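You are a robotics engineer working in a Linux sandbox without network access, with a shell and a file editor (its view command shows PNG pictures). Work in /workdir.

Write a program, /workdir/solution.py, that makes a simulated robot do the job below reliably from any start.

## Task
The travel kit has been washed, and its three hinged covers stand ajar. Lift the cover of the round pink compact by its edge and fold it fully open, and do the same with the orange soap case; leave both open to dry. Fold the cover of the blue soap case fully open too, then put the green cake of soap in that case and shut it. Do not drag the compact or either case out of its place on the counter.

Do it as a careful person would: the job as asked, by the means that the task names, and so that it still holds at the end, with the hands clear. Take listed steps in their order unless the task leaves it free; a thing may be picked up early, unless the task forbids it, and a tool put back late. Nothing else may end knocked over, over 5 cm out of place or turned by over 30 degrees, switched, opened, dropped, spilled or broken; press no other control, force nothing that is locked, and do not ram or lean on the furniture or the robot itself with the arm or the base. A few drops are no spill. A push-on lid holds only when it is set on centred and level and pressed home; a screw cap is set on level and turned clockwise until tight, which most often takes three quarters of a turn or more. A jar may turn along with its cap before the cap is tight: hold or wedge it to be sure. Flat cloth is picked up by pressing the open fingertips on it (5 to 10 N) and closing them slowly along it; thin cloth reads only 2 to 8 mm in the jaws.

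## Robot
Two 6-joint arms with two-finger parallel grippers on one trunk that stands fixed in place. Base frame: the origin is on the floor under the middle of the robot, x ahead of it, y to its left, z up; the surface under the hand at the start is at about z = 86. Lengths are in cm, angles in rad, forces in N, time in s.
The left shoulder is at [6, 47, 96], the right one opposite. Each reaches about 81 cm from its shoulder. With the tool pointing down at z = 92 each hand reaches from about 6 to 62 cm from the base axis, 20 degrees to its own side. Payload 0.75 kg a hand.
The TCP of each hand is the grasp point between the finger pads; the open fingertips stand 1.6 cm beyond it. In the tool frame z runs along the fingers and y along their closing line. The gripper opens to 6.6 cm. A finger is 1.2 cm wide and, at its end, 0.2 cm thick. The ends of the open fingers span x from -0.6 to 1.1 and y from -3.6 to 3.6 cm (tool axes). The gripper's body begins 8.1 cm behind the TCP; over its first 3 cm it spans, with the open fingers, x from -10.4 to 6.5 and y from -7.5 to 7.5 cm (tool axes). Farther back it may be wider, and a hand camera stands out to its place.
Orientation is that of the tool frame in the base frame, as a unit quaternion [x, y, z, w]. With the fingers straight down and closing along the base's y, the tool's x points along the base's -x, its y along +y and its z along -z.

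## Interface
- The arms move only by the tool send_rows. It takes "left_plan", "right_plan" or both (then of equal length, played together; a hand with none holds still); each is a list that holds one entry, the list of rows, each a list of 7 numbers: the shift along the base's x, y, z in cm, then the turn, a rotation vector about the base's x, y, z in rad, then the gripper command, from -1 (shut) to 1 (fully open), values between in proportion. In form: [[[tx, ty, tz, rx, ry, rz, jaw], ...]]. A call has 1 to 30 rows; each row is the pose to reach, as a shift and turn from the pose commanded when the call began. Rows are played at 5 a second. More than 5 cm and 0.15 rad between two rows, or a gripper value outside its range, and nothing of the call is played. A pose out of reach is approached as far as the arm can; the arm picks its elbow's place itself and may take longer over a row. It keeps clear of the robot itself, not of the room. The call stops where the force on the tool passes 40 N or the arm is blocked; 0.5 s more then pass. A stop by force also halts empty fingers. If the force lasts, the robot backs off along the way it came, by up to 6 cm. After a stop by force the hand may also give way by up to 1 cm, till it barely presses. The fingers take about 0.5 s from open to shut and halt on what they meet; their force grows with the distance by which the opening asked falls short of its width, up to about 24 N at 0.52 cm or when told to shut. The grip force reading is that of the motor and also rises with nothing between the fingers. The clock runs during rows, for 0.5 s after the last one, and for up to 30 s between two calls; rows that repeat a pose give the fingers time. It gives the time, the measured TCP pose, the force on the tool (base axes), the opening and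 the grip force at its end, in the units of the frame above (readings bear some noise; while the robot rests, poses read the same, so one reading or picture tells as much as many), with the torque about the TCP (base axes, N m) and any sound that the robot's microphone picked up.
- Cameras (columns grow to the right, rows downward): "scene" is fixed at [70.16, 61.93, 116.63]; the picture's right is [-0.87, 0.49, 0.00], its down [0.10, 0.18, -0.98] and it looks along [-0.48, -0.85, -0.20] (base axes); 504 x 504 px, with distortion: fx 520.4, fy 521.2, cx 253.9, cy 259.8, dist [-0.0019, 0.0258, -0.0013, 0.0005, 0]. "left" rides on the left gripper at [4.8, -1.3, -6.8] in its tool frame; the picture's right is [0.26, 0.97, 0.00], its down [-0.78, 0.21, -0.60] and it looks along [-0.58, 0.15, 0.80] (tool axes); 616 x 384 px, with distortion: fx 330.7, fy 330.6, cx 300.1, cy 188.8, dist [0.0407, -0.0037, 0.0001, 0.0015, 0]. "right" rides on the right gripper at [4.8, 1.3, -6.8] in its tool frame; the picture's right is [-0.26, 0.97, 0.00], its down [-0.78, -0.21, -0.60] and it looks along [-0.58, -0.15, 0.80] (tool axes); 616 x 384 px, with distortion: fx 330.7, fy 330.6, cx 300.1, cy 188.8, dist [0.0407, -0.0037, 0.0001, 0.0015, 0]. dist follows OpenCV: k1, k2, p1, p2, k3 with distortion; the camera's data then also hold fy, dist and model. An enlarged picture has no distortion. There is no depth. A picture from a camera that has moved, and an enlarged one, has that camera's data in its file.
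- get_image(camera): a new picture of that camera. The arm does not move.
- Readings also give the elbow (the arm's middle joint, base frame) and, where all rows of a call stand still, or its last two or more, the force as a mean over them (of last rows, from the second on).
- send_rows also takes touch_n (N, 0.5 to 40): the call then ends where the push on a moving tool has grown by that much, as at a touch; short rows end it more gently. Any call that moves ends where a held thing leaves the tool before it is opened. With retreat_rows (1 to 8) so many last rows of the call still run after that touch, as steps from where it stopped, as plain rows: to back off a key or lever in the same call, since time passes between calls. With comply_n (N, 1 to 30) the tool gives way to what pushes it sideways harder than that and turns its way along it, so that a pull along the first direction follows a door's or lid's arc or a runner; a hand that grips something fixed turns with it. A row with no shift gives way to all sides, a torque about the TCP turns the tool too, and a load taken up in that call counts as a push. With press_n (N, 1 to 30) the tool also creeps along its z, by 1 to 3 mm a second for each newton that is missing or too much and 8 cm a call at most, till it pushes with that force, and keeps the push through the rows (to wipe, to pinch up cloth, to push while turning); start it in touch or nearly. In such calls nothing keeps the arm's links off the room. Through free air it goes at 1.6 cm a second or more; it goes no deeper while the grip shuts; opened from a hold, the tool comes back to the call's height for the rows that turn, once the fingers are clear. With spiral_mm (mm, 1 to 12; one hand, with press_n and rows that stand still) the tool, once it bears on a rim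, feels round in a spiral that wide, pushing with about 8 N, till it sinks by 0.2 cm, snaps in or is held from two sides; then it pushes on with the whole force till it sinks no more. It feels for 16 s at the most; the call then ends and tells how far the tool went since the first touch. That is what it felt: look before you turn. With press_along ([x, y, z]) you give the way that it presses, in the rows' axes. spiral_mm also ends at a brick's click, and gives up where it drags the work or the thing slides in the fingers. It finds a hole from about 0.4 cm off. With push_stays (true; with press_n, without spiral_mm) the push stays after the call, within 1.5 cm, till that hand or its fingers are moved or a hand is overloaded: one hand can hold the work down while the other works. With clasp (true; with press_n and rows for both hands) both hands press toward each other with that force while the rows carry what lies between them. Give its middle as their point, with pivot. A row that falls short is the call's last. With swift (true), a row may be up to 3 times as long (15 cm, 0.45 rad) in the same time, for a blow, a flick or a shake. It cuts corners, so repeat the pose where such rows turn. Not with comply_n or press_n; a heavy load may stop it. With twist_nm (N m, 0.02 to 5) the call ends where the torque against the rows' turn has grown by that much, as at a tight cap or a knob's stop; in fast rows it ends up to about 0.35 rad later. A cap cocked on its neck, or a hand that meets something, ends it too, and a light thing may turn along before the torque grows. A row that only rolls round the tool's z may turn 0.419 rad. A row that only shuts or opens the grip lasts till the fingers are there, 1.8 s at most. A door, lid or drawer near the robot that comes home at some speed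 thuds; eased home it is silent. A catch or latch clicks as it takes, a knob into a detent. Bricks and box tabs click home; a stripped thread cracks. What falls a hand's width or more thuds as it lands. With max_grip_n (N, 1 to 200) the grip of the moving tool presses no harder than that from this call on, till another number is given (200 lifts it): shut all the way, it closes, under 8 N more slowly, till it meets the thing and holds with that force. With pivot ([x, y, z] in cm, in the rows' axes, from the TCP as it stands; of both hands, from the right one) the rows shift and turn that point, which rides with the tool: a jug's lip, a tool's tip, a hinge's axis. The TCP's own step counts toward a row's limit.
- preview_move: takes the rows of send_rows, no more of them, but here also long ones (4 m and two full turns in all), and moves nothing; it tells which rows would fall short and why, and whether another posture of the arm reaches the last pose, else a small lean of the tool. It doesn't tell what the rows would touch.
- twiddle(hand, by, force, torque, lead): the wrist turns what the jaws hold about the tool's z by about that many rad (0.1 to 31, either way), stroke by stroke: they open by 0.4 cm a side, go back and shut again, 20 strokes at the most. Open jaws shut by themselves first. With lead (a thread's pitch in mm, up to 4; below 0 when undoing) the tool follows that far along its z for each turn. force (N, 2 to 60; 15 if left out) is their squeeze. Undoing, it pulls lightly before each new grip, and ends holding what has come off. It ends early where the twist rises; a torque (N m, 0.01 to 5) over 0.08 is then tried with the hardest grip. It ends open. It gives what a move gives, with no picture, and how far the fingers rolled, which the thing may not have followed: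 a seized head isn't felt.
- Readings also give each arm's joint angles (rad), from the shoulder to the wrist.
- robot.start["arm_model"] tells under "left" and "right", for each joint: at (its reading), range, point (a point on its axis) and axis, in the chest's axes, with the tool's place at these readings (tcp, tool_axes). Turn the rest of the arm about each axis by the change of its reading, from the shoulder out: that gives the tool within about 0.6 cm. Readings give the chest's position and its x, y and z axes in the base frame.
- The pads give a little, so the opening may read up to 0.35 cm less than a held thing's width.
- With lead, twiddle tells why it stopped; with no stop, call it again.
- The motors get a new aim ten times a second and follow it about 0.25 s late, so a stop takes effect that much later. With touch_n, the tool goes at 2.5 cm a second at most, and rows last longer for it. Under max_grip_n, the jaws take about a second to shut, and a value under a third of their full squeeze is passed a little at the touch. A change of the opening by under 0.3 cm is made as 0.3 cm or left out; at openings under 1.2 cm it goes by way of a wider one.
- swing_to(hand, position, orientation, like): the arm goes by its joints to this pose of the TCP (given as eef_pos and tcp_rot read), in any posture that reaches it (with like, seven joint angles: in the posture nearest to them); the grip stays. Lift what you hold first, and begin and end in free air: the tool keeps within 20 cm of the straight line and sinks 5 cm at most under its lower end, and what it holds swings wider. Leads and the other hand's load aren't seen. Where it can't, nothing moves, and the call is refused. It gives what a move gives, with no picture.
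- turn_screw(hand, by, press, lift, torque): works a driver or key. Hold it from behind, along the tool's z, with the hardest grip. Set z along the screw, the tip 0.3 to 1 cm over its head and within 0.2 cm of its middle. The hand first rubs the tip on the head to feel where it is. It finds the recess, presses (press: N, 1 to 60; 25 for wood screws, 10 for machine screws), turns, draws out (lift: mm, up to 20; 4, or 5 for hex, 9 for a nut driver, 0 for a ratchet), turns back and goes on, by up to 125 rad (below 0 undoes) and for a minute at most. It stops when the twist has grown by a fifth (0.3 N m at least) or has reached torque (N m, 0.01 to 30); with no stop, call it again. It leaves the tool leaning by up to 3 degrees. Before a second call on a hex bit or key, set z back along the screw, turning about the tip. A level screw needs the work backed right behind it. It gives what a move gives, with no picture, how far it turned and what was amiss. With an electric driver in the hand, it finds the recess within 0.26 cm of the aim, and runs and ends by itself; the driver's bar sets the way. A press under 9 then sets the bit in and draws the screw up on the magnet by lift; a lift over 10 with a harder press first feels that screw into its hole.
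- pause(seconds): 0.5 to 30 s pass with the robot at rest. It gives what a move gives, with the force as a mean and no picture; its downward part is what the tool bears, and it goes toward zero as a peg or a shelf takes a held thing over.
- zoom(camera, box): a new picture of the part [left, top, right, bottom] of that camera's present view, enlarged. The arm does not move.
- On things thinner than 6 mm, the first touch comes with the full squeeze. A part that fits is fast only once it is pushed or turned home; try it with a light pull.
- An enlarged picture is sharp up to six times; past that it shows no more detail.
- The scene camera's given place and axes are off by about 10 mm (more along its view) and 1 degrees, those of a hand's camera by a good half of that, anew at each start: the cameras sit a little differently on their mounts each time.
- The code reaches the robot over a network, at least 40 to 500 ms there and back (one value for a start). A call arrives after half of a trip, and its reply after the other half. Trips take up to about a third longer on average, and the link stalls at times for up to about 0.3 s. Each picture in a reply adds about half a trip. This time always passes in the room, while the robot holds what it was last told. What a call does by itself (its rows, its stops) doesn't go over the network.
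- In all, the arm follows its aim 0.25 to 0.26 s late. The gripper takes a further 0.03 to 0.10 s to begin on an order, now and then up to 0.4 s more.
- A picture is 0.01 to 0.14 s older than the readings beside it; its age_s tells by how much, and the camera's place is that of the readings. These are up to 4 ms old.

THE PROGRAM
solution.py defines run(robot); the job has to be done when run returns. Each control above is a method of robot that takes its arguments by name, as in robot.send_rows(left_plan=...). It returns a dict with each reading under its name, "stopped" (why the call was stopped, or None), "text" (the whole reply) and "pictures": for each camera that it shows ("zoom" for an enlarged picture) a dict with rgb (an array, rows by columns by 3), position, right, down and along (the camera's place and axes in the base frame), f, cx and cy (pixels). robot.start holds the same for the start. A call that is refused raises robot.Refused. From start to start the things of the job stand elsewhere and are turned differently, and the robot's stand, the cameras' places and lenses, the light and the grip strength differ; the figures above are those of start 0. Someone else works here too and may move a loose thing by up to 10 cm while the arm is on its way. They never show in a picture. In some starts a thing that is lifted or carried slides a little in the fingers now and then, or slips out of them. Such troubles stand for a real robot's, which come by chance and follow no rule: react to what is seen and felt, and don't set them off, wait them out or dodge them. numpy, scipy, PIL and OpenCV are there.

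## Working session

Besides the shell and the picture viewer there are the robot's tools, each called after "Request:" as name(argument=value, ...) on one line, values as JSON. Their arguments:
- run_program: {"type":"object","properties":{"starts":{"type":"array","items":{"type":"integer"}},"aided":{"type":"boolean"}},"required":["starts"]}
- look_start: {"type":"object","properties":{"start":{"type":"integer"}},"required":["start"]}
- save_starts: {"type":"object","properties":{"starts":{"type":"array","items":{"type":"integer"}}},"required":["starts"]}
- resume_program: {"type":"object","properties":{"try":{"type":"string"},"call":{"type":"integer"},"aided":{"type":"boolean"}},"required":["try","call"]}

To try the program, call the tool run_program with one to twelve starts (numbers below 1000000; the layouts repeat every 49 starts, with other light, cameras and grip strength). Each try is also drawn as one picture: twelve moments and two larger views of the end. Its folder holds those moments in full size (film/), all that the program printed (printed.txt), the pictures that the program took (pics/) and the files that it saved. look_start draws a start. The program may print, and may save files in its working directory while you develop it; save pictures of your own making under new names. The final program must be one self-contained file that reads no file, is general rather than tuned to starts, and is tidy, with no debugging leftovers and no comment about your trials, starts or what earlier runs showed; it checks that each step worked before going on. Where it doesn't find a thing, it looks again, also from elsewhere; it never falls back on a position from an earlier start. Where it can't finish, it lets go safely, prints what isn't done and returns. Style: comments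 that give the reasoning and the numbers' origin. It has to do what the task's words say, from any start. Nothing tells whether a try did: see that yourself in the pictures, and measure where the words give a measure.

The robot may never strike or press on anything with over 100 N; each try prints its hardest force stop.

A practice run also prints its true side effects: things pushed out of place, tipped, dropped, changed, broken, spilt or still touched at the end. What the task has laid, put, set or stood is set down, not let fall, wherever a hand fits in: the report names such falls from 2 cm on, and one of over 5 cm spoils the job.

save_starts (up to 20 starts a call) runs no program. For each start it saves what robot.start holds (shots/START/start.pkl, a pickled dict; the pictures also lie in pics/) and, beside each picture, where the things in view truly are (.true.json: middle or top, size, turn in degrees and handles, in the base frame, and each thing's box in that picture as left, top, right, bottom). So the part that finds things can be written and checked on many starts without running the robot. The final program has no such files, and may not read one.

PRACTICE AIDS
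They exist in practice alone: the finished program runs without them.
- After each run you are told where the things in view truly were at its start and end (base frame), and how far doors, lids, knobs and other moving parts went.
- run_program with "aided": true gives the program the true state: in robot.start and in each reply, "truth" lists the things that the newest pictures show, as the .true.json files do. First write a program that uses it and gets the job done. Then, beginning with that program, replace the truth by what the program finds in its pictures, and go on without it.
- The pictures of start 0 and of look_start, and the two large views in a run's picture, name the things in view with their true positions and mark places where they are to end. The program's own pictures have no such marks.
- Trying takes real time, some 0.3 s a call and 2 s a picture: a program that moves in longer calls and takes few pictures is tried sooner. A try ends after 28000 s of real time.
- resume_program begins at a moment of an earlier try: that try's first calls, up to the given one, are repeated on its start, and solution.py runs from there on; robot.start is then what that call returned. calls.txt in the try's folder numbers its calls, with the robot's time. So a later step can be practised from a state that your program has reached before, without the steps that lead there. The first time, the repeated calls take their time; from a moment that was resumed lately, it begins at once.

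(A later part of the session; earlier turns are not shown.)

Request:
run_program(starts=[394,406,410,411,414,415,435,440])

```text
start 394: the program ran to its end; ended at 466 s after 226 calls; force stops 0; side effects: none; picture: runs/063_start394/film.png
truly, at the start (base frame, cm): compact lid middle [51.2, 0.0, 90.0], turned to 50.0 degrees (shut 0.0, open 125.0); soap case lid middle [61.1, 14.2, 91.5], turned to 29.8 degrees (shut 0.0, open 130.0); soap case lid middle [40.4, 33.0, 91.5], turned to 29.8 degrees (shut 0.0, open 130.0); cake of soap middle [35.9, 13.0, 87.3], turned 31.0 degrees; soap case middle [61.5, 14.8, 87.6], turned 145.0 degrees; soap case middle [39.7, 33.0, 87.6], turned -90.0 degrees; powder compact middle [49.7, 0.0, 86.5], turned -90.0 degrees; press stud middle [51.6, 41.5, 86.7], turned -96.0 degrees; press stud middle [54.1, 41.6, 86.7], turned -91.0 degrees; press stud middle [51.5, 44.2, 86.7], turned -100.0 degrees; stud tray middle [53.9, 43.0, 86.7], turned -90.0 degrees; press lever middle [67.7, 34.0, 114.3], turned to -0.0 degrees (shut 0.0, open 38.0); press stud middle [54.1, 44.4, 86.7], turned -100.0 degrees; press stud middle [51.8, 46.8, 86.7], turned -88.0 degrees; press stud middle [54.2, 46.9, 86.7], turned -99.0 degrees; measuring jug middle [59.5, -25.0, 93.2], turned -60.0 degrees
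truly, at the end (base frame, cm): compact lid middle [55.7, -0.4, 89.8], turned to 125.0 degrees (shut 0.0, open 125.0); soap case lid middle [60.3, 14.7, 89.8], turned to 0.0 degrees (shut 0.0, open 130.0); soap case lid middle [45.8, 33.1, 91.6], turned to 130.0 degrees (shut 0.0, open 130.0); cake of soap middle [60.2, 14.7, 87.7], turned -30.0 degrees; soap case middle [60.2, 14.7, 87.6], turned 150.0 degrees; soap case middle [39.8, 33.1, 87.6], turned -89.0 degrees; press stud middle [51.5, 44.2, 86.7], turned -100.0 degrees; press stud middle [51.8, 46.8, 86.7], turned -88.0 degrees; tailor chalk middle [49.9, 55.9, 86.3], turned 20.0 degrees; press stud middle [51.6, 41.5, 86.7], turned -96.0 degrees; press stud middle [54.2, 46.9, 86.7], turned -99.0 degrees; press stud middle [54.1, 44.4, 86.7], turned -100.0 degrees; stud tray middle [53.9, 43.0, 86.7], turned -90.0 degrees; folded glasses middle [56.6, -47.0, 88.1], turned -85.0 degrees; press stud middle [54.1, 41.6, 86.7], turned -91.0 degrees; thread spool middle [50.9, 64.0, 88.6], turned 0.0 degrees
truly, parts that move: compact lid turns from 0 (shut) to 125 (open) degrees: 50 at the start, 49.9 to 125 on the way, 125 at the end; soap case lid turns from 0 (shut) to 130 (open) degrees: 29.8 at the start, 29.8 to 29.8 on the way, 29.8 at the end; soap case lid turns from 0 (shut) to 130 (open) degrees: 29.8 at the start, 29.8 to 59.3 on the way, 59.3 at the end; press lever turns from 0 (shut) to 38 (open) degrees: -0 at the start, -0 to -0 on the way, -0 at the end; peg jaw turns from 0 (shut) to 22 (open) degrees: -0 at the start, -0 to -0 on the way, -0 at the end; platform top drawer slides from 0 (shut) to 346 (open) mm: 0 at the start, 0 to 0 on the way, 0 at the end; peg jaw turns from 0 (shut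) to 22 (open) degrees: -0 at the start, -0 to -0 on the way, -0 at the end; peg jaw turns from 0 (shut) to 22 (open) degrees: -0 at the start, -0 to -0 on the way, -0 at the end

start 406: the program ran to its end; ended at 506 s after 201 calls; force stops 0; side effects: none; picture: runs/063_start406/film.png
truly, at the start (base frame, cm): compact lid middle [35.3, -20.0, 90.0], turned to 50.0 degrees (shut 0.0, open 125.0); soap case lid middle [41.4, -7.3, 91.5], turned to 29.8 degrees (shut 0.0, open 130.0); soap case lid middle [24.5, 13.0, 91.5], turned to 29.8 degrees (shut 0.0, open 130.0); cake of soap middle [26.2, -14.0, 87.3], turned -90.0 degrees; soap case middle [42.1, -7.1, 87.6], turned 104.0 degrees; soap case middle [23.8, 13.0, 87.6], turned -90.0 degrees; powder compact middle [33.8, -20.0, 86.5], turned -90.0 degrees; measuring jug middle [43.7, -45.0, 93.2], turned -60.0 degrees; dosing cup middle [53.7, -29.0, 89.0], turned 0.0 degrees; press stud middle [51.6, 21.5, 86.7], turned -96.0 degrees; press stud middle [51.5, 24.2, 86.7], turned -100.0 degrees; press stud middle [54.1, 21.6, 86.7], turned -91.0 degrees; press stud middle [51.8, 26.8, 86.7], turned -88.0 degrees; stud tray middle [53.9, 23.0, 86.7], turned -90.0 degrees; press stud middle [54.1, 24.4, 86.7], turned -100.0 degrees; press stud middle [54.2, 26.9, 86.7], turned -99.0 degrees
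truly, at the end (base frame, cm): compact lid middle [39.4, -19.7, 89.8], turned to 125.0 degrees (shut 0.0, open 125.0); soap case lid middle [41.8, -6.5, 89.8], turned to -0.0 degrees (shut 0.0, open 130.0); soap case lid middle [29.5, 12.5, 91.6], turned to 130.0 degrees (shut 0.0, open 130.0); cake of soap middle [41.9, -6.6, 87.7], turned -78.0 degrees; soap case middle [41.8, -6.5, 87.6], turned 104.0 degrees; measuring jug middle [43.7, -45.0, 93.2], turned -60.0 degrees; folded glasses middle [40.7, -67.0, 88.1], turned -85.0 degrees; powder compact middle [33.7, -20.0, 86.5], turned -87.0 degrees; dosing cup middle [53.7, -29.0, 89.0], turned 0.0 degrees; press stud middle [51.5, 24.2, 86.7], turned -100.0 degrees; soap case middle [23.5, 12.6, 87.6], turned -92.0 degrees; press stud middle [54.1, 24.4, 86.7], turned -100.0 degrees; press stud middle [51.6, 21.5, 86.7], turned -96.0 degrees
truly, parts that move: compact lid turns from 0 (shut) to 125 (open) degrees: 50 at the start, 49.9 to 125 on the way, 125 at the end; soap case lid turns from 0 (shut) to 130 (open) degrees: 29.8 at the start, 29.8 to 29.8 on the way, 29.8 at the end; soap case lid turns from 0 (shut) to 130 (open) degrees: 29.8 at the start, 29.8 to 29.8 on the way, 29.8 at the end; platform top drawer slides from 0 (shut) to 346 (open) mm: 0 at the start, 0 to 0 on the way, 0 at the end; soap case lid turns from 0 (shut) to 130 (open) degrees: 49.4 at the start, 49.4 to 65 on the way, 65 at the end; soap case lid turns from 0 (shut) to 130 (open) degrees: 65.1 at the start, 65.1 to 65.1 on the way, 65.1 at the end; soap case lid turns from 0 (shut) to 130 (open) degrees: 98.5 at the start, 98.5 to 98.5 on the way, 98.5 at the end; soap case lid turns from 0 (shut) to 130 (open) degrees: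 122.9 at the start, 122.9 to 122.9 on the way, 122.9 at the end

start 410: the program ran to its end; ended at 376 s after 186 calls; force stops 0; side effects: none; picture: runs/063_start410/film.png
truly, at the start (base frame, cm): compact lid middle [54.1, 0.0, 90.0], turned to 50.0 degrees (shut 0.0, open 125.0); soap case lid middle [58.4, 12.6, 91.5], turned to 29.8 degrees (shut 0.0, open 130.0); soap case lid middle [43.3, 33.0, 91.5], turned to 29.8 degrees (shut 0.0, open 130.0); cake of soap middle [37.7, 3.3, 87.3], turned 65.0 degrees; soap case middle [58.9, 13.1, 87.6], turned 138.0 degrees; silver bangle middle [60.5, -63.0, 86.6], turned 0.0 degrees; folded glasses middle [59.5, -47.0, 88.1], turned -85.0 degrees; soaking bowl middle [56.9, -85.0, 90.0], turned -90.0 degrees; soap case middle [42.6, 33.0, 87.6], turned -90.0 degrees; cleaner start button middle [67.3, -70.0, 88.6], slid to -0.0 (shut 0.0, open 0.3); tank lid middle [76.8, -63.0, 98.1], turned to -0.0 degrees (shut 0.0, open 105.0); sponge middle [45.0, -100.0, 87.6]; ultrasonic cleaner middle [75.4, -63.0, 91.7], turned -90.0 degrees; press lever middle [67.7, 34.0, 114.3], turned to -0.0 degrees (shut 0.0, open 38.0); press stud middle [51.6, 41.5, 86.7], turned -96.0 degrees; press stud middle [51.5, 44.2, 86.7], turned -100.0 degrees
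truly, at the end (base frame, cm): compact lid middle [58.2, 0.3, 89.8], turned to 125.0 degrees (shut 0.0, open 125.0); soap case lid middle [57.8, 13.2, 89.8], turned to -0.0 degrees (shut 0.0, open 130.0); soap case lid middle [48.5, 33.1, 91.6], turned to 130.0 degrees (shut 0.0, open 130.0); cake of soap middle [57.6, 13.2, 87.7], turned 149.0 degrees; soap case middle [57.8, 13.2, 87.6], turned 148.0 degrees; soap case middle [42.4, 33.1, 87.6], turned -90.0 degrees; press stud middle [51.6, 41.5, 86.7], turned -96.0 degrees; press stud middle [54.2, 46.9, 86.7], turned -99.0 degrees; press stud middle [54.1, 44.4, 86.7], turned -100.0 degrees; stud tray middle [53.9, 43.0, 86.7], turned -90.0 degrees; press stud middle [54.1, 41.6, 86.7], turned -91.0 degrees; folded glasses middle [59.5, -47.0, 88.1], turned -85.0 degrees; press lever middle [67.7, 34.0, 114.3], turned to -0.0 degrees (shut 0.0, open 38.0)
truly, parts that move: compact lid turns from 0 (shut) to 125 (open) degrees: 50 at the start, 49.9 to 125 on the way, 125 at the end; soap case lid turns from 0 (shut) to 130 (open) degrees: 29.8 at the start, 29.8 to 65.3 on the way, 65.3 at the end; soap case lid turns from 0 (shut) to 130 (open) degrees: 29.8 at the start, 29.8 to 29.8 on the way, 29.8 at the end; cleaner start button slides from 0 (shut) to 3 (open) mm: -0 at the start, -0 to -0 on the way, -0 at the end; tank lid turns from 0 (shut) to 105 (open) degrees: -0 at the start, -0 to -0 on the way, -0 at the end; press lever turns from 0 (shut) to 38 (open) degrees: -0 at the start, -0 to -0 on the way, -0 at the end; platform top drawer slides from 0 (shut) to 346 (open) mm: 0 at the start, 0 to 0 on the way, 0 at the end; peg jaw turns from 0 (shut) to 22 (open) degrees: -0 at the start, -0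 to -0 on the way, -0 at the end

start 411: the program ran to its end; ended at 463 s after 206 calls; force stops 0; side effects: none; picture: runs/063_start411/film.png
truly, at the start (base frame, cm): compact lid middle [46.5, -14.2, 90.0], turned to 50.0 degrees (shut 0.0, open 125.0); soap case lid middle [48.9, 6.6, 91.5], turned to 29.8 degrees (shut 0.0, open 130.0); soap case lid middle [35.7, 18.8, 91.5], turned to 29.8 degrees (shut 0.0, open 130.0); cake of soap middle [24.4, -3.7, 87.3], turned -24.0 degrees; soap case middle [48.5, 6.0, 87.6], turned -38.0 degrees; soap case middle [35.0, 18.8, 87.6], turned -90.0 degrees; press stud middle [51.5, 24.2, 86.7], turned -100.0 degrees; press stud middle [51.6, 21.5, 86.7], turned -96.0 degrees; press stud middle [51.8, 26.8, 86.7], turned -88.0 degrees; powder compact middle [45.0, -14.2, 86.5], turned -90.0 degrees; press stud middle [54.1, 21.6, 86.7], turned -91.0 degrees; press stud middle [54.1, 24.4, 86.7], turned -100.0 degrees; stud tray middle [53.9, 23.0, 86.7], turned -90.0 degrees; press stud middle [54.2, 26.9, 86.7], turned -99.0 degrees; tailor chalk middle [49.9, 35.9, 86.3], turned 20.0 degrees; bobbin middle [58.9, 38.0, 86.6], turned 0.0 degrees
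truly, at the end (base frame, cm): compact lid middle [50.7, -13.9, 89.8], turned to 125.0 degrees (shut 0.0, open 125.0); soap case lid middle [48.2, 5.7, 89.8], turned to -0.0 degrees (shut 0.0, open 130.0); soap case lid middle [40.9, 19.0, 91.6], turned to 130.0 degrees (shut 0.0, open 130.0); cake of soap middle [48.0, 5.6, 87.7], turned -39.0 degrees; soap case middle [48.2, 5.8, 87.6], turned -38.0 degrees; measuring jug middle [54.9, -39.3, 93.2], turned -60.0 degrees; tailor chalk middle [49.9, 35.9, 86.3], turned 20.0 degrees; folded glasses middle [51.9, -61.2, 88.1], turned -85.0 degrees; soap case middle [34.9, 19.0, 87.6], turned -90.0 degrees; press stud middle [51.8, 26.8, 86.7], turned -88.0 degrees; press stud middle [51.5, 24.2, 86.7], turned -100.0 degrees; press stud middle [54.2, 26.9, 86.7], turned -99.0 degrees; press stud middle [54.1, 24.4, 86.7], turned -100.0 degrees; press stud middle [51.6, 21.5, 86.7], turned -96.0 degrees
truly, parts that move: compact lid turns from 0 (shut) to 125 (open) degrees: 50 at the start, 49.9 to 125 on the way, 125 at the end; soap case lid turns from 0 (shut) to 130 (open) degrees: 29.8 at the start, 29.8 to 29.8 on the way, 29.8 at the end; soap case lid turns from 0 (shut) to 130 (open) degrees: 29.8 at the start, 29.8 to 59.6 on the way, 59.6 at the end; platform top drawer slides from 0 (shut) to 346 (open) mm: 0 at the start, 0 to 0 on the way, 0 at the end; peg jaw turns from 0 (shut) to 22 (open) degrees: -0 at the start, -0 to -0 on the way, -0 at the end; soap case lid turns from 0 (shut) to 130 (open) degrees: 29.8 at the start, 29.8 to 29.8 on the way, 29.8 at the end; soap case lid turns from 0 (shut) to 130 (open) degrees: 49.6 at the start, 49.6 to 49.6 on the way, 49.6 at the end; soap case lid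 turns from 0 (shut) to 130 (open) degrees: 59.5 at the start, 59.5 to 59.5 on the way, 59.5 at the end

start 414: the program ran to its end; ended at 447 s after 189 calls; force stops 0; side effects: none; picture: runs/063_start414/film.png
truly, at the start (base frame, cm): compact lid middle [49.7, 0.0, 90.0], turned to 50.0 degrees (shut 0.0, open 125.0); soap case lid middle [57.4, 11.8, 91.5], turned to 29.8 degrees (shut 0.0, open 130.0); soap case lid middle [38.9, 33.0, 91.5], turned to 29.8 degrees (shut 0.0, open 130.0); cake of soap middle [45.1, 8.5, 87.3], turned 0.0 degrees; soap case middle [58.1, 11.9, 87.6], turned 98.0 degrees; silver bangle middle [56.1, -63.0, 86.6], turned 0.0 degrees; folded glasses middle [55.1, -47.0, 88.1], turned -85.0 degrees; soap case middle [38.2, 33.0, 87.6], turned -90.0 degrees; soaking bowl middle [56.9, -85.0, 90.0], turned -90.0 degrees; cleaner start button middle [67.3, -70.0, 88.6], slid to -0.0 (shut 0.0, open 0.3); tank lid middle [76.8, -63.0, 98.1], turned to -0.0 degrees (shut 0.0, open 105.0); ultrasonic cleaner middle [75.4, -63.0, 91.7], turned -90.0 degrees; powder compact middle [48.2, 0.0, 86.5], turned -90.0 degrees; sponge middle [45.0, -100.0, 87.6]; press stud middle [51.6, 41.5, 86.7], turned -96.0 degrees; press lever middle [67.7, 34.0, 114.3], turned to -0.0 degrees (shut 0.0, open 38.0)
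truly, at the end (base frame, cm): compact lid middle [54.0, 0.3, 89.8], turned to 125.0 degrees (shut 0.0, open 125.0); soap case lid middle [57.8, 12.6, 89.8], turned to -0.0 degrees (shut 0.0, open 130.0); soap case lid middle [44.2, 32.9, 91.6], turned to 130.0 degrees (shut 0.0, open 130.0); cake of soap middle [58.2, 12.9, 87.7], turned -87.0 degrees; soap case middle [57.8, 12.6, 87.6], turned 95.0 degrees; soap case middle [38.2, 32.9, 87.6], turned -90.0 degrees; press stud middle [51.6, 41.5, 86.7], turned -96.0 degrees; folded glasses middle [55.1, -47.0, 88.1], turned -85.0 degrees; stud tray middle [53.9, 43.0, 86.7], turned -90.0 degrees; press stud middle [54.1, 41.6, 86.7], turned -91.0 degrees; press lever middle [67.7, 34.0, 114.3], turned to -0.0 degrees (shut 0.0, open 38.0); silver bangle middle [56.1, -63.0, 86.6], turned 0.0 degrees; measuring jug middle [58.1, -25.0, 93.2], turned -60.0 degrees
truly, parts that move: compact lid turns from 0 (shut) to 125 (open) degrees: 50 at the start, 49.9 to 125 on the way, 125 at the end; soap case lid turns from 0 (shut) to 130 (open) degrees: 29.8 at the start, 29.8 to 29.8 on the way, 29.8 at the end; soap case lid turns from 0 (shut) to 130 (open) degrees: 29.8 at the start, 29.8 to 29.8 on the way, 29.8 at the end; cleaner start button slides from 0 (shut) to 3 (open) mm: -0 at the start, -0 to -0 on the way, -0 at the end; tank lid turns from 0 (shut) to 105 (open) degrees: -0 at the start, -0 to -0 on the way, -0 at the end; press lever turns from 0 (shut) to 38 (open) degrees: -0 at the start, -0 to -0 on the way, -0 at the end; peg jaw turns from 0 (shut) to 22 (open) degrees: -0 at the start, -0 to -0 on the way, -0 at the end; platform third drawer slides from 0 (shut) to 346 (open) mm: 0 at the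 start, 0 to 0 on the way, 0 at the end

start 415: the program ran to its end; ended at 476 s after 227 calls; force stops 0; side effects: none; picture: runs/063_start415/film.png
truly, at the start (base frame, cm): compact lid middle [46.5, -16.8, 90.0], turned to 50.0 degrees (shut 0.0, open 125.0); soap case lid middle [43.3, 2.5, 91.5], turned to 29.8 degrees (shut 0.0, open 130.0); soap case lid middle [35.7, 16.2, 91.5], turned to 29.8 degrees (shut 0.0, open 130.0); cake of soap middle [22.2, -6.3, 87.3], turned -88.0 degrees; soap case middle [42.7, 2.2, 87.6], turned -61.0 degrees; soap case middle [35.0, 16.2, 87.6], turned -90.0 degrees; folded glasses middle [51.9, -63.8, 88.1], turned -85.0 degrees; silver bangle middle [52.9, -79.8, 86.6], turned 0.0 degrees; press stud middle [51.6, 21.5, 86.7], turned -96.0 degrees; press stud middle [51.5, 24.2, 86.7], turned -100.0 degrees; press stud middle [54.1, 21.6, 86.7], turned -91.0 degrees; press stud middle [51.8, 26.8, 86.7], turned -88.0 degrees; stud tray middle [53.9, 23.0, 86.7], turned -90.0 degrees; press stud middle [54.1, 24.4, 86.7], turned -100.0 degrees; press stud middle [54.2, 26.9, 86.7], turned -99.0 degrees; powder compact middle [45.0, -16.8, 86.5], turned -90.0 degrees
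truly, at the end (base frame, cm): compact lid middle [50.8, -16.5, 89.8], turned to 125.0 degrees (shut 0.0, open 125.0); soap case lid middle [42.8, 2.3, 89.8], turned to -0.0 degrees (shut 0.0, open 130.0); soap case lid middle [40.9, 16.2, 91.6], turned to 130.0 degrees (shut 0.0, open 130.0); cake of soap middle [43.1, 2.5, 87.7], turned -60.0 degrees; soap case middle [42.8, 2.3, 87.6], turned -61.0 degrees; measuring jug middle [54.9, -41.9, 93.2], turned -60.0 degrees; folded glasses middle [51.9, -63.8, 88.1], turned -85.0 degrees; soap case middle [34.9, 16.2, 87.6], turned -90.0 degrees; press stud middle [51.5, 24.2, 86.7], turned -100.0 degrees; powder compact middle [45.1, -16.9, 86.5], turned -86.0 degrees; press stud middle [54.1, 24.4, 86.7], turned -100.0 degrees; press stud middle [51.6, 21.5, 86.7], turned -96.0 degrees
truly, parts that move: compact lid turns from 0 (shut) to 125 (open) degrees: 50 at the start, 49.9 to 125 on the way, 125 at the end; soap case lid turns from 0 (shut) to 130 (open) degrees: 29.8 at the start, 29.8 to 29.8 on the way, 29.8 at the end; soap case lid turns from 0 (shut) to 130 (open) degrees: 29.8 at the start, 29.8 to 29.8 on the way, 29.8 at the end; platform top drawer slides from 0 (shut) to 346 (open) mm: 0 at the start, 0 to 0 on the way, 0 at the end; peg jaw turns from 0 (shut) to 22 (open) degrees: -0 at the start, -0 to -0 on the way, -0 at the end; press lever turns from 0 (shut) to 38 (open) degrees: -0 at the start, -0 to -0 on the way, -0 at the end; soap case lid turns from 0 (shut) to 130 (open) degrees: 29.8 at the start, 29.8 to 29.8 on the way, 29.8 at the end; soap case lid turns from 0 (shut) to 130 (open) degrees: 51.6 at the start, 51.6 to 130 on the way, 130 at the end

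start 435: the program ran to its end; ended at 534 s after 222 calls; force stops 0; side effects: none; picture: runs/063_start435/film.png
truly, at the start (base frame, cm): compact lid middle [46.5, -9.2, 90.0], turned to 50.0 degrees (shut 0.0, open 125.0); soap case lid middle [52.3, 12.7, 91.5], turned to 29.8 degrees (shut 0.0, open 130.0); soap case lid middle [35.7, 23.8, 91.5], turned to 29.8 degrees (shut 0.0, open 130.0); cake of soap middle [34.9, 7.7, 87.3], turned -89.0 degrees; soap case middle [52.9, 12.4, 87.6], turned 65.0 degrees; soap case middle [35.0, 23.8, 87.6], turned -90.0 degrees; folded glasses middle [51.9, -56.2, 88.1], turned -85.0 degrees; silver bangle middle [52.9, -72.2, 86.6], turned 0.0 degrees; press stud middle [51.6, 26.5, 86.7], turned -96.0 degrees; press stud middle [51.5, 29.2, 86.7], turned -100.0 degrees; press stud middle [51.8, 31.8, 86.7], turned -88.0 degrees; press stud middle [54.1, 26.6, 86.7], turned -91.0 degrees; stud tray middle [53.9, 28.0, 86.7], turned -90.0 degrees; press stud middle [54.1, 29.4, 86.7], turned -100.0 degrees; press stud middle [54.2, 31.9, 86.7], turned -99.0 degrees; tailor chalk middle [49.9, 40.9, 86.3], turned 20.0 degrees
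truly, at the end (base frame, cm): compact lid middle [50.8, -8.8, 89.8], turned to 125.0 degrees (shut 0.0, open 125.0); soap case lid middle [52.3, 12.0, 89.8], turned to -0.0 degrees (shut 0.0, open 130.0); soap case lid middle [40.8, 23.8, 91.6], turned to 130.0 degrees (shut 0.0, open 130.0); cake of soap middle [52.3, 12.1, 87.7], turned -128.0 degrees; soap case middle [52.2, 12.0, 87.6], turned 51.0 degrees; thread spool middle [50.9, 49.0, 88.6], turned 0.0 degrees; tailor chalk middle [49.9, 40.9, 86.3], turned 20.0 degrees; soap case middle [34.8, 23.9, 87.6], turned -91.0 degrees; folded glasses middle [51.9, -56.2, 88.1], turned -85.0 degrees; measuring jug middle [54.9, -34.3, 93.2], turned -60.0 degrees; press stud middle [51.8, 31.8, 86.7], turned -88.0 degrees; press stud middle [51.5, 29.2, 86.7], turned -100.0 degrees; thread spool middle [58.9, 50.0, 88.6], turned 0.0 degrees; press stud middle [54.2, 31.9, 86.7], turned -99.0 degrees; press stud middle [51.6, 26.5, 86.7], turned -96.0 degrees; bobbin middle [58.9, 43.0, 86.6], turned 0.0 degrees
truly, parts that move: compact lid turns from 0 (shut) to 125 (open) degrees: 50 at the start, 49.9 to 125 on the way, 125 at the end; soap case lid turns from 0 (shut) to 130 (open) degrees: 29.8 at the start, 29.8 to 73.4 on the way, 73.4 at the end; soap case lid turns from 0 (shut) to 130 (open) degrees: 29.8 at the start, 29.8 to 130 on the way, 130 at the end; cleaner start button slides from 0 (shut) to 3 (open) mm: -0 at the start, -0 to -0 on the way, -0 at the end; press lever turns from 0 (shut) to 38 (open) degrees: -0 at the start, -0 to -0 on the way, -0 at the end; platform top drawer slides from 0 (shut) to 346 (open) mm: 0 at the start, 0 to 0 on the way, 0 at the end; press ram slides from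 0 (shut) to 38 (open) mm: 0 at the start, 0 to 0 on the way, 0 at the end; soap case lid turns from 0 (shut) to 130 (open) degrees: 29.8 at the start, 29.8 to 29.8 on the way, 29.8 at the end

start 440: the program ran to its end; ended at 450 s after 217 calls; force stops 0; side effects: none; picture: runs/063_start440/film.png
truly, at the start (base frame, cm): compact lid middle [53.1, -10.0, 90.0], turned to 50.0 degrees (shut 0.0, open 125.0); soap case lid middle [57.5, 10.4, 91.5], turned to 29.8 degrees (shut 0.0, open 130.0); soap case lid middle [42.3, 23.0, 91.5], turned to 29.8 degrees (shut 0.0, open 130.0); cake of soap middle [40.9, -6.7, 87.3], turned -109.0 degrees; soap case middle [58.2, 10.1, 87.6], turned 69.0 degrees; soap case middle [41.6, 23.0, 87.6], turned -90.0 degrees; press stud middle [51.6, 31.5, 86.7], turned -96.0 degrees; folded glasses middle [58.5, -57.0, 88.1], turned -85.0 degrees; press stud middle [51.5, 34.2, 86.7], turned -100.0 degrees; silver bangle middle [59.5, -73.0, 86.6], turned 0.0 degrees; press stud middle [54.1, 31.6, 86.7], turned -91.0 degrees; press stud middle [51.8, 36.8, 86.7], turned -88.0 degrees; stud tray middle [53.9, 33.0, 86.7], turned -90.0 degrees; press stud middle [54.1, 34.4, 86.7], turned -100.0 degrees; press stud middle [54.2, 36.9, 86.7], turned -99.0 degrees; press lever middle [67.7, 24.0, 114.3], turned to -0.0 degrees (shut 0.0, open 38.0)
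truly, at the end (base frame, cm): compact lid middle [57.3, -9.8, 89.8], turned to 124.9 degrees (shut 0.0, open 125.0); soap case lid middle [57.7, 10.1, 89.8], turned to -0.0 degrees (shut 0.0, open 130.0); soap case lid middle [47.4, 23.0, 91.6], turned to 130.0 degrees (shut 0.0, open 130.0); cake of soap middle [58.1, 10.2, 87.7], turned -108.0 degrees; soap case middle [57.7, 10.1, 87.6], turned 71.0 degrees; soap case middle [41.4, 23.1, 87.6], turned -91.0 degrees; press stud middle [51.6, 31.5, 86.7], turned -96.0 degrees; stud tray middle [53.9, 33.0, 86.7], turned -90.0 degrees; folded glasses middle [58.5, -57.0, 88.1], turned -85.0 degrees; press stud middle [54.1, 31.6, 86.7], turned -91.0 degrees; measuring jug middle [61.5, -35.0, 93.2], turned -60.0 degrees
truly, parts that move: compact lid turns from 0 (shut) to 125 (open) degrees: 50 at the start, 49.9 to 125 on the way, 124.9 at the end; soap case lid turns from 0 (shut) to 130 (open) degrees: 29.8 at the start, 29.8 to 29.8 on the way, 29.8 at the end; soap case lid turns from 0 (shut) to 130 (open) degrees: 29.8 at the start, 29.8 to 130 on the way, 130 at the end; press lever turns from 0 (shut) to 38 (open) degrees: -0 at the start, -0 to -0 on the way, -0 at the end; cleaner start button slides from 0 (shut) to 3 (open) mm: -0 at the start, -0 to -0 on the way, -0 at the end; platform top drawer slides from 0 (shut) to 346 (open) mm: 0 at the start, 0 to 0 on the way, 0 at the end; peg jaw turns from 0 (shut) to 22 (open) degrees: -0 at the start, -0 to -0 on the way, -0 at the end; peg jaw turns from 0 (shut) to 22 (open) degrees: -0 at the start, -0 to -0 on the way, -0 at the end
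```

```bash
cd /workdir && for d in runs/062_start* runs/063_start*; do echo "$d: $(wc -c < $d/printed.txt) $(head -c 300 $d/printed.txt)"; done
```

```text
runs/062_start403: 0 
runs/062_start412: 0 
runs/062_start413: 0 
runs/062_start420: 0 
runs/062_start421: 0 
runs/062_start430: 0 
runs/062_start431: 0 
runs/062_start432: 0 
runs/063_start394: 0 
runs/063_start406: 0 
runs/063_start410: 0 
runs/063_start411: 0 
runs/063_start414: 0 
runs/063_start415: 0 
runs/063_start435: 0 
runs/063_start440: 0 
```

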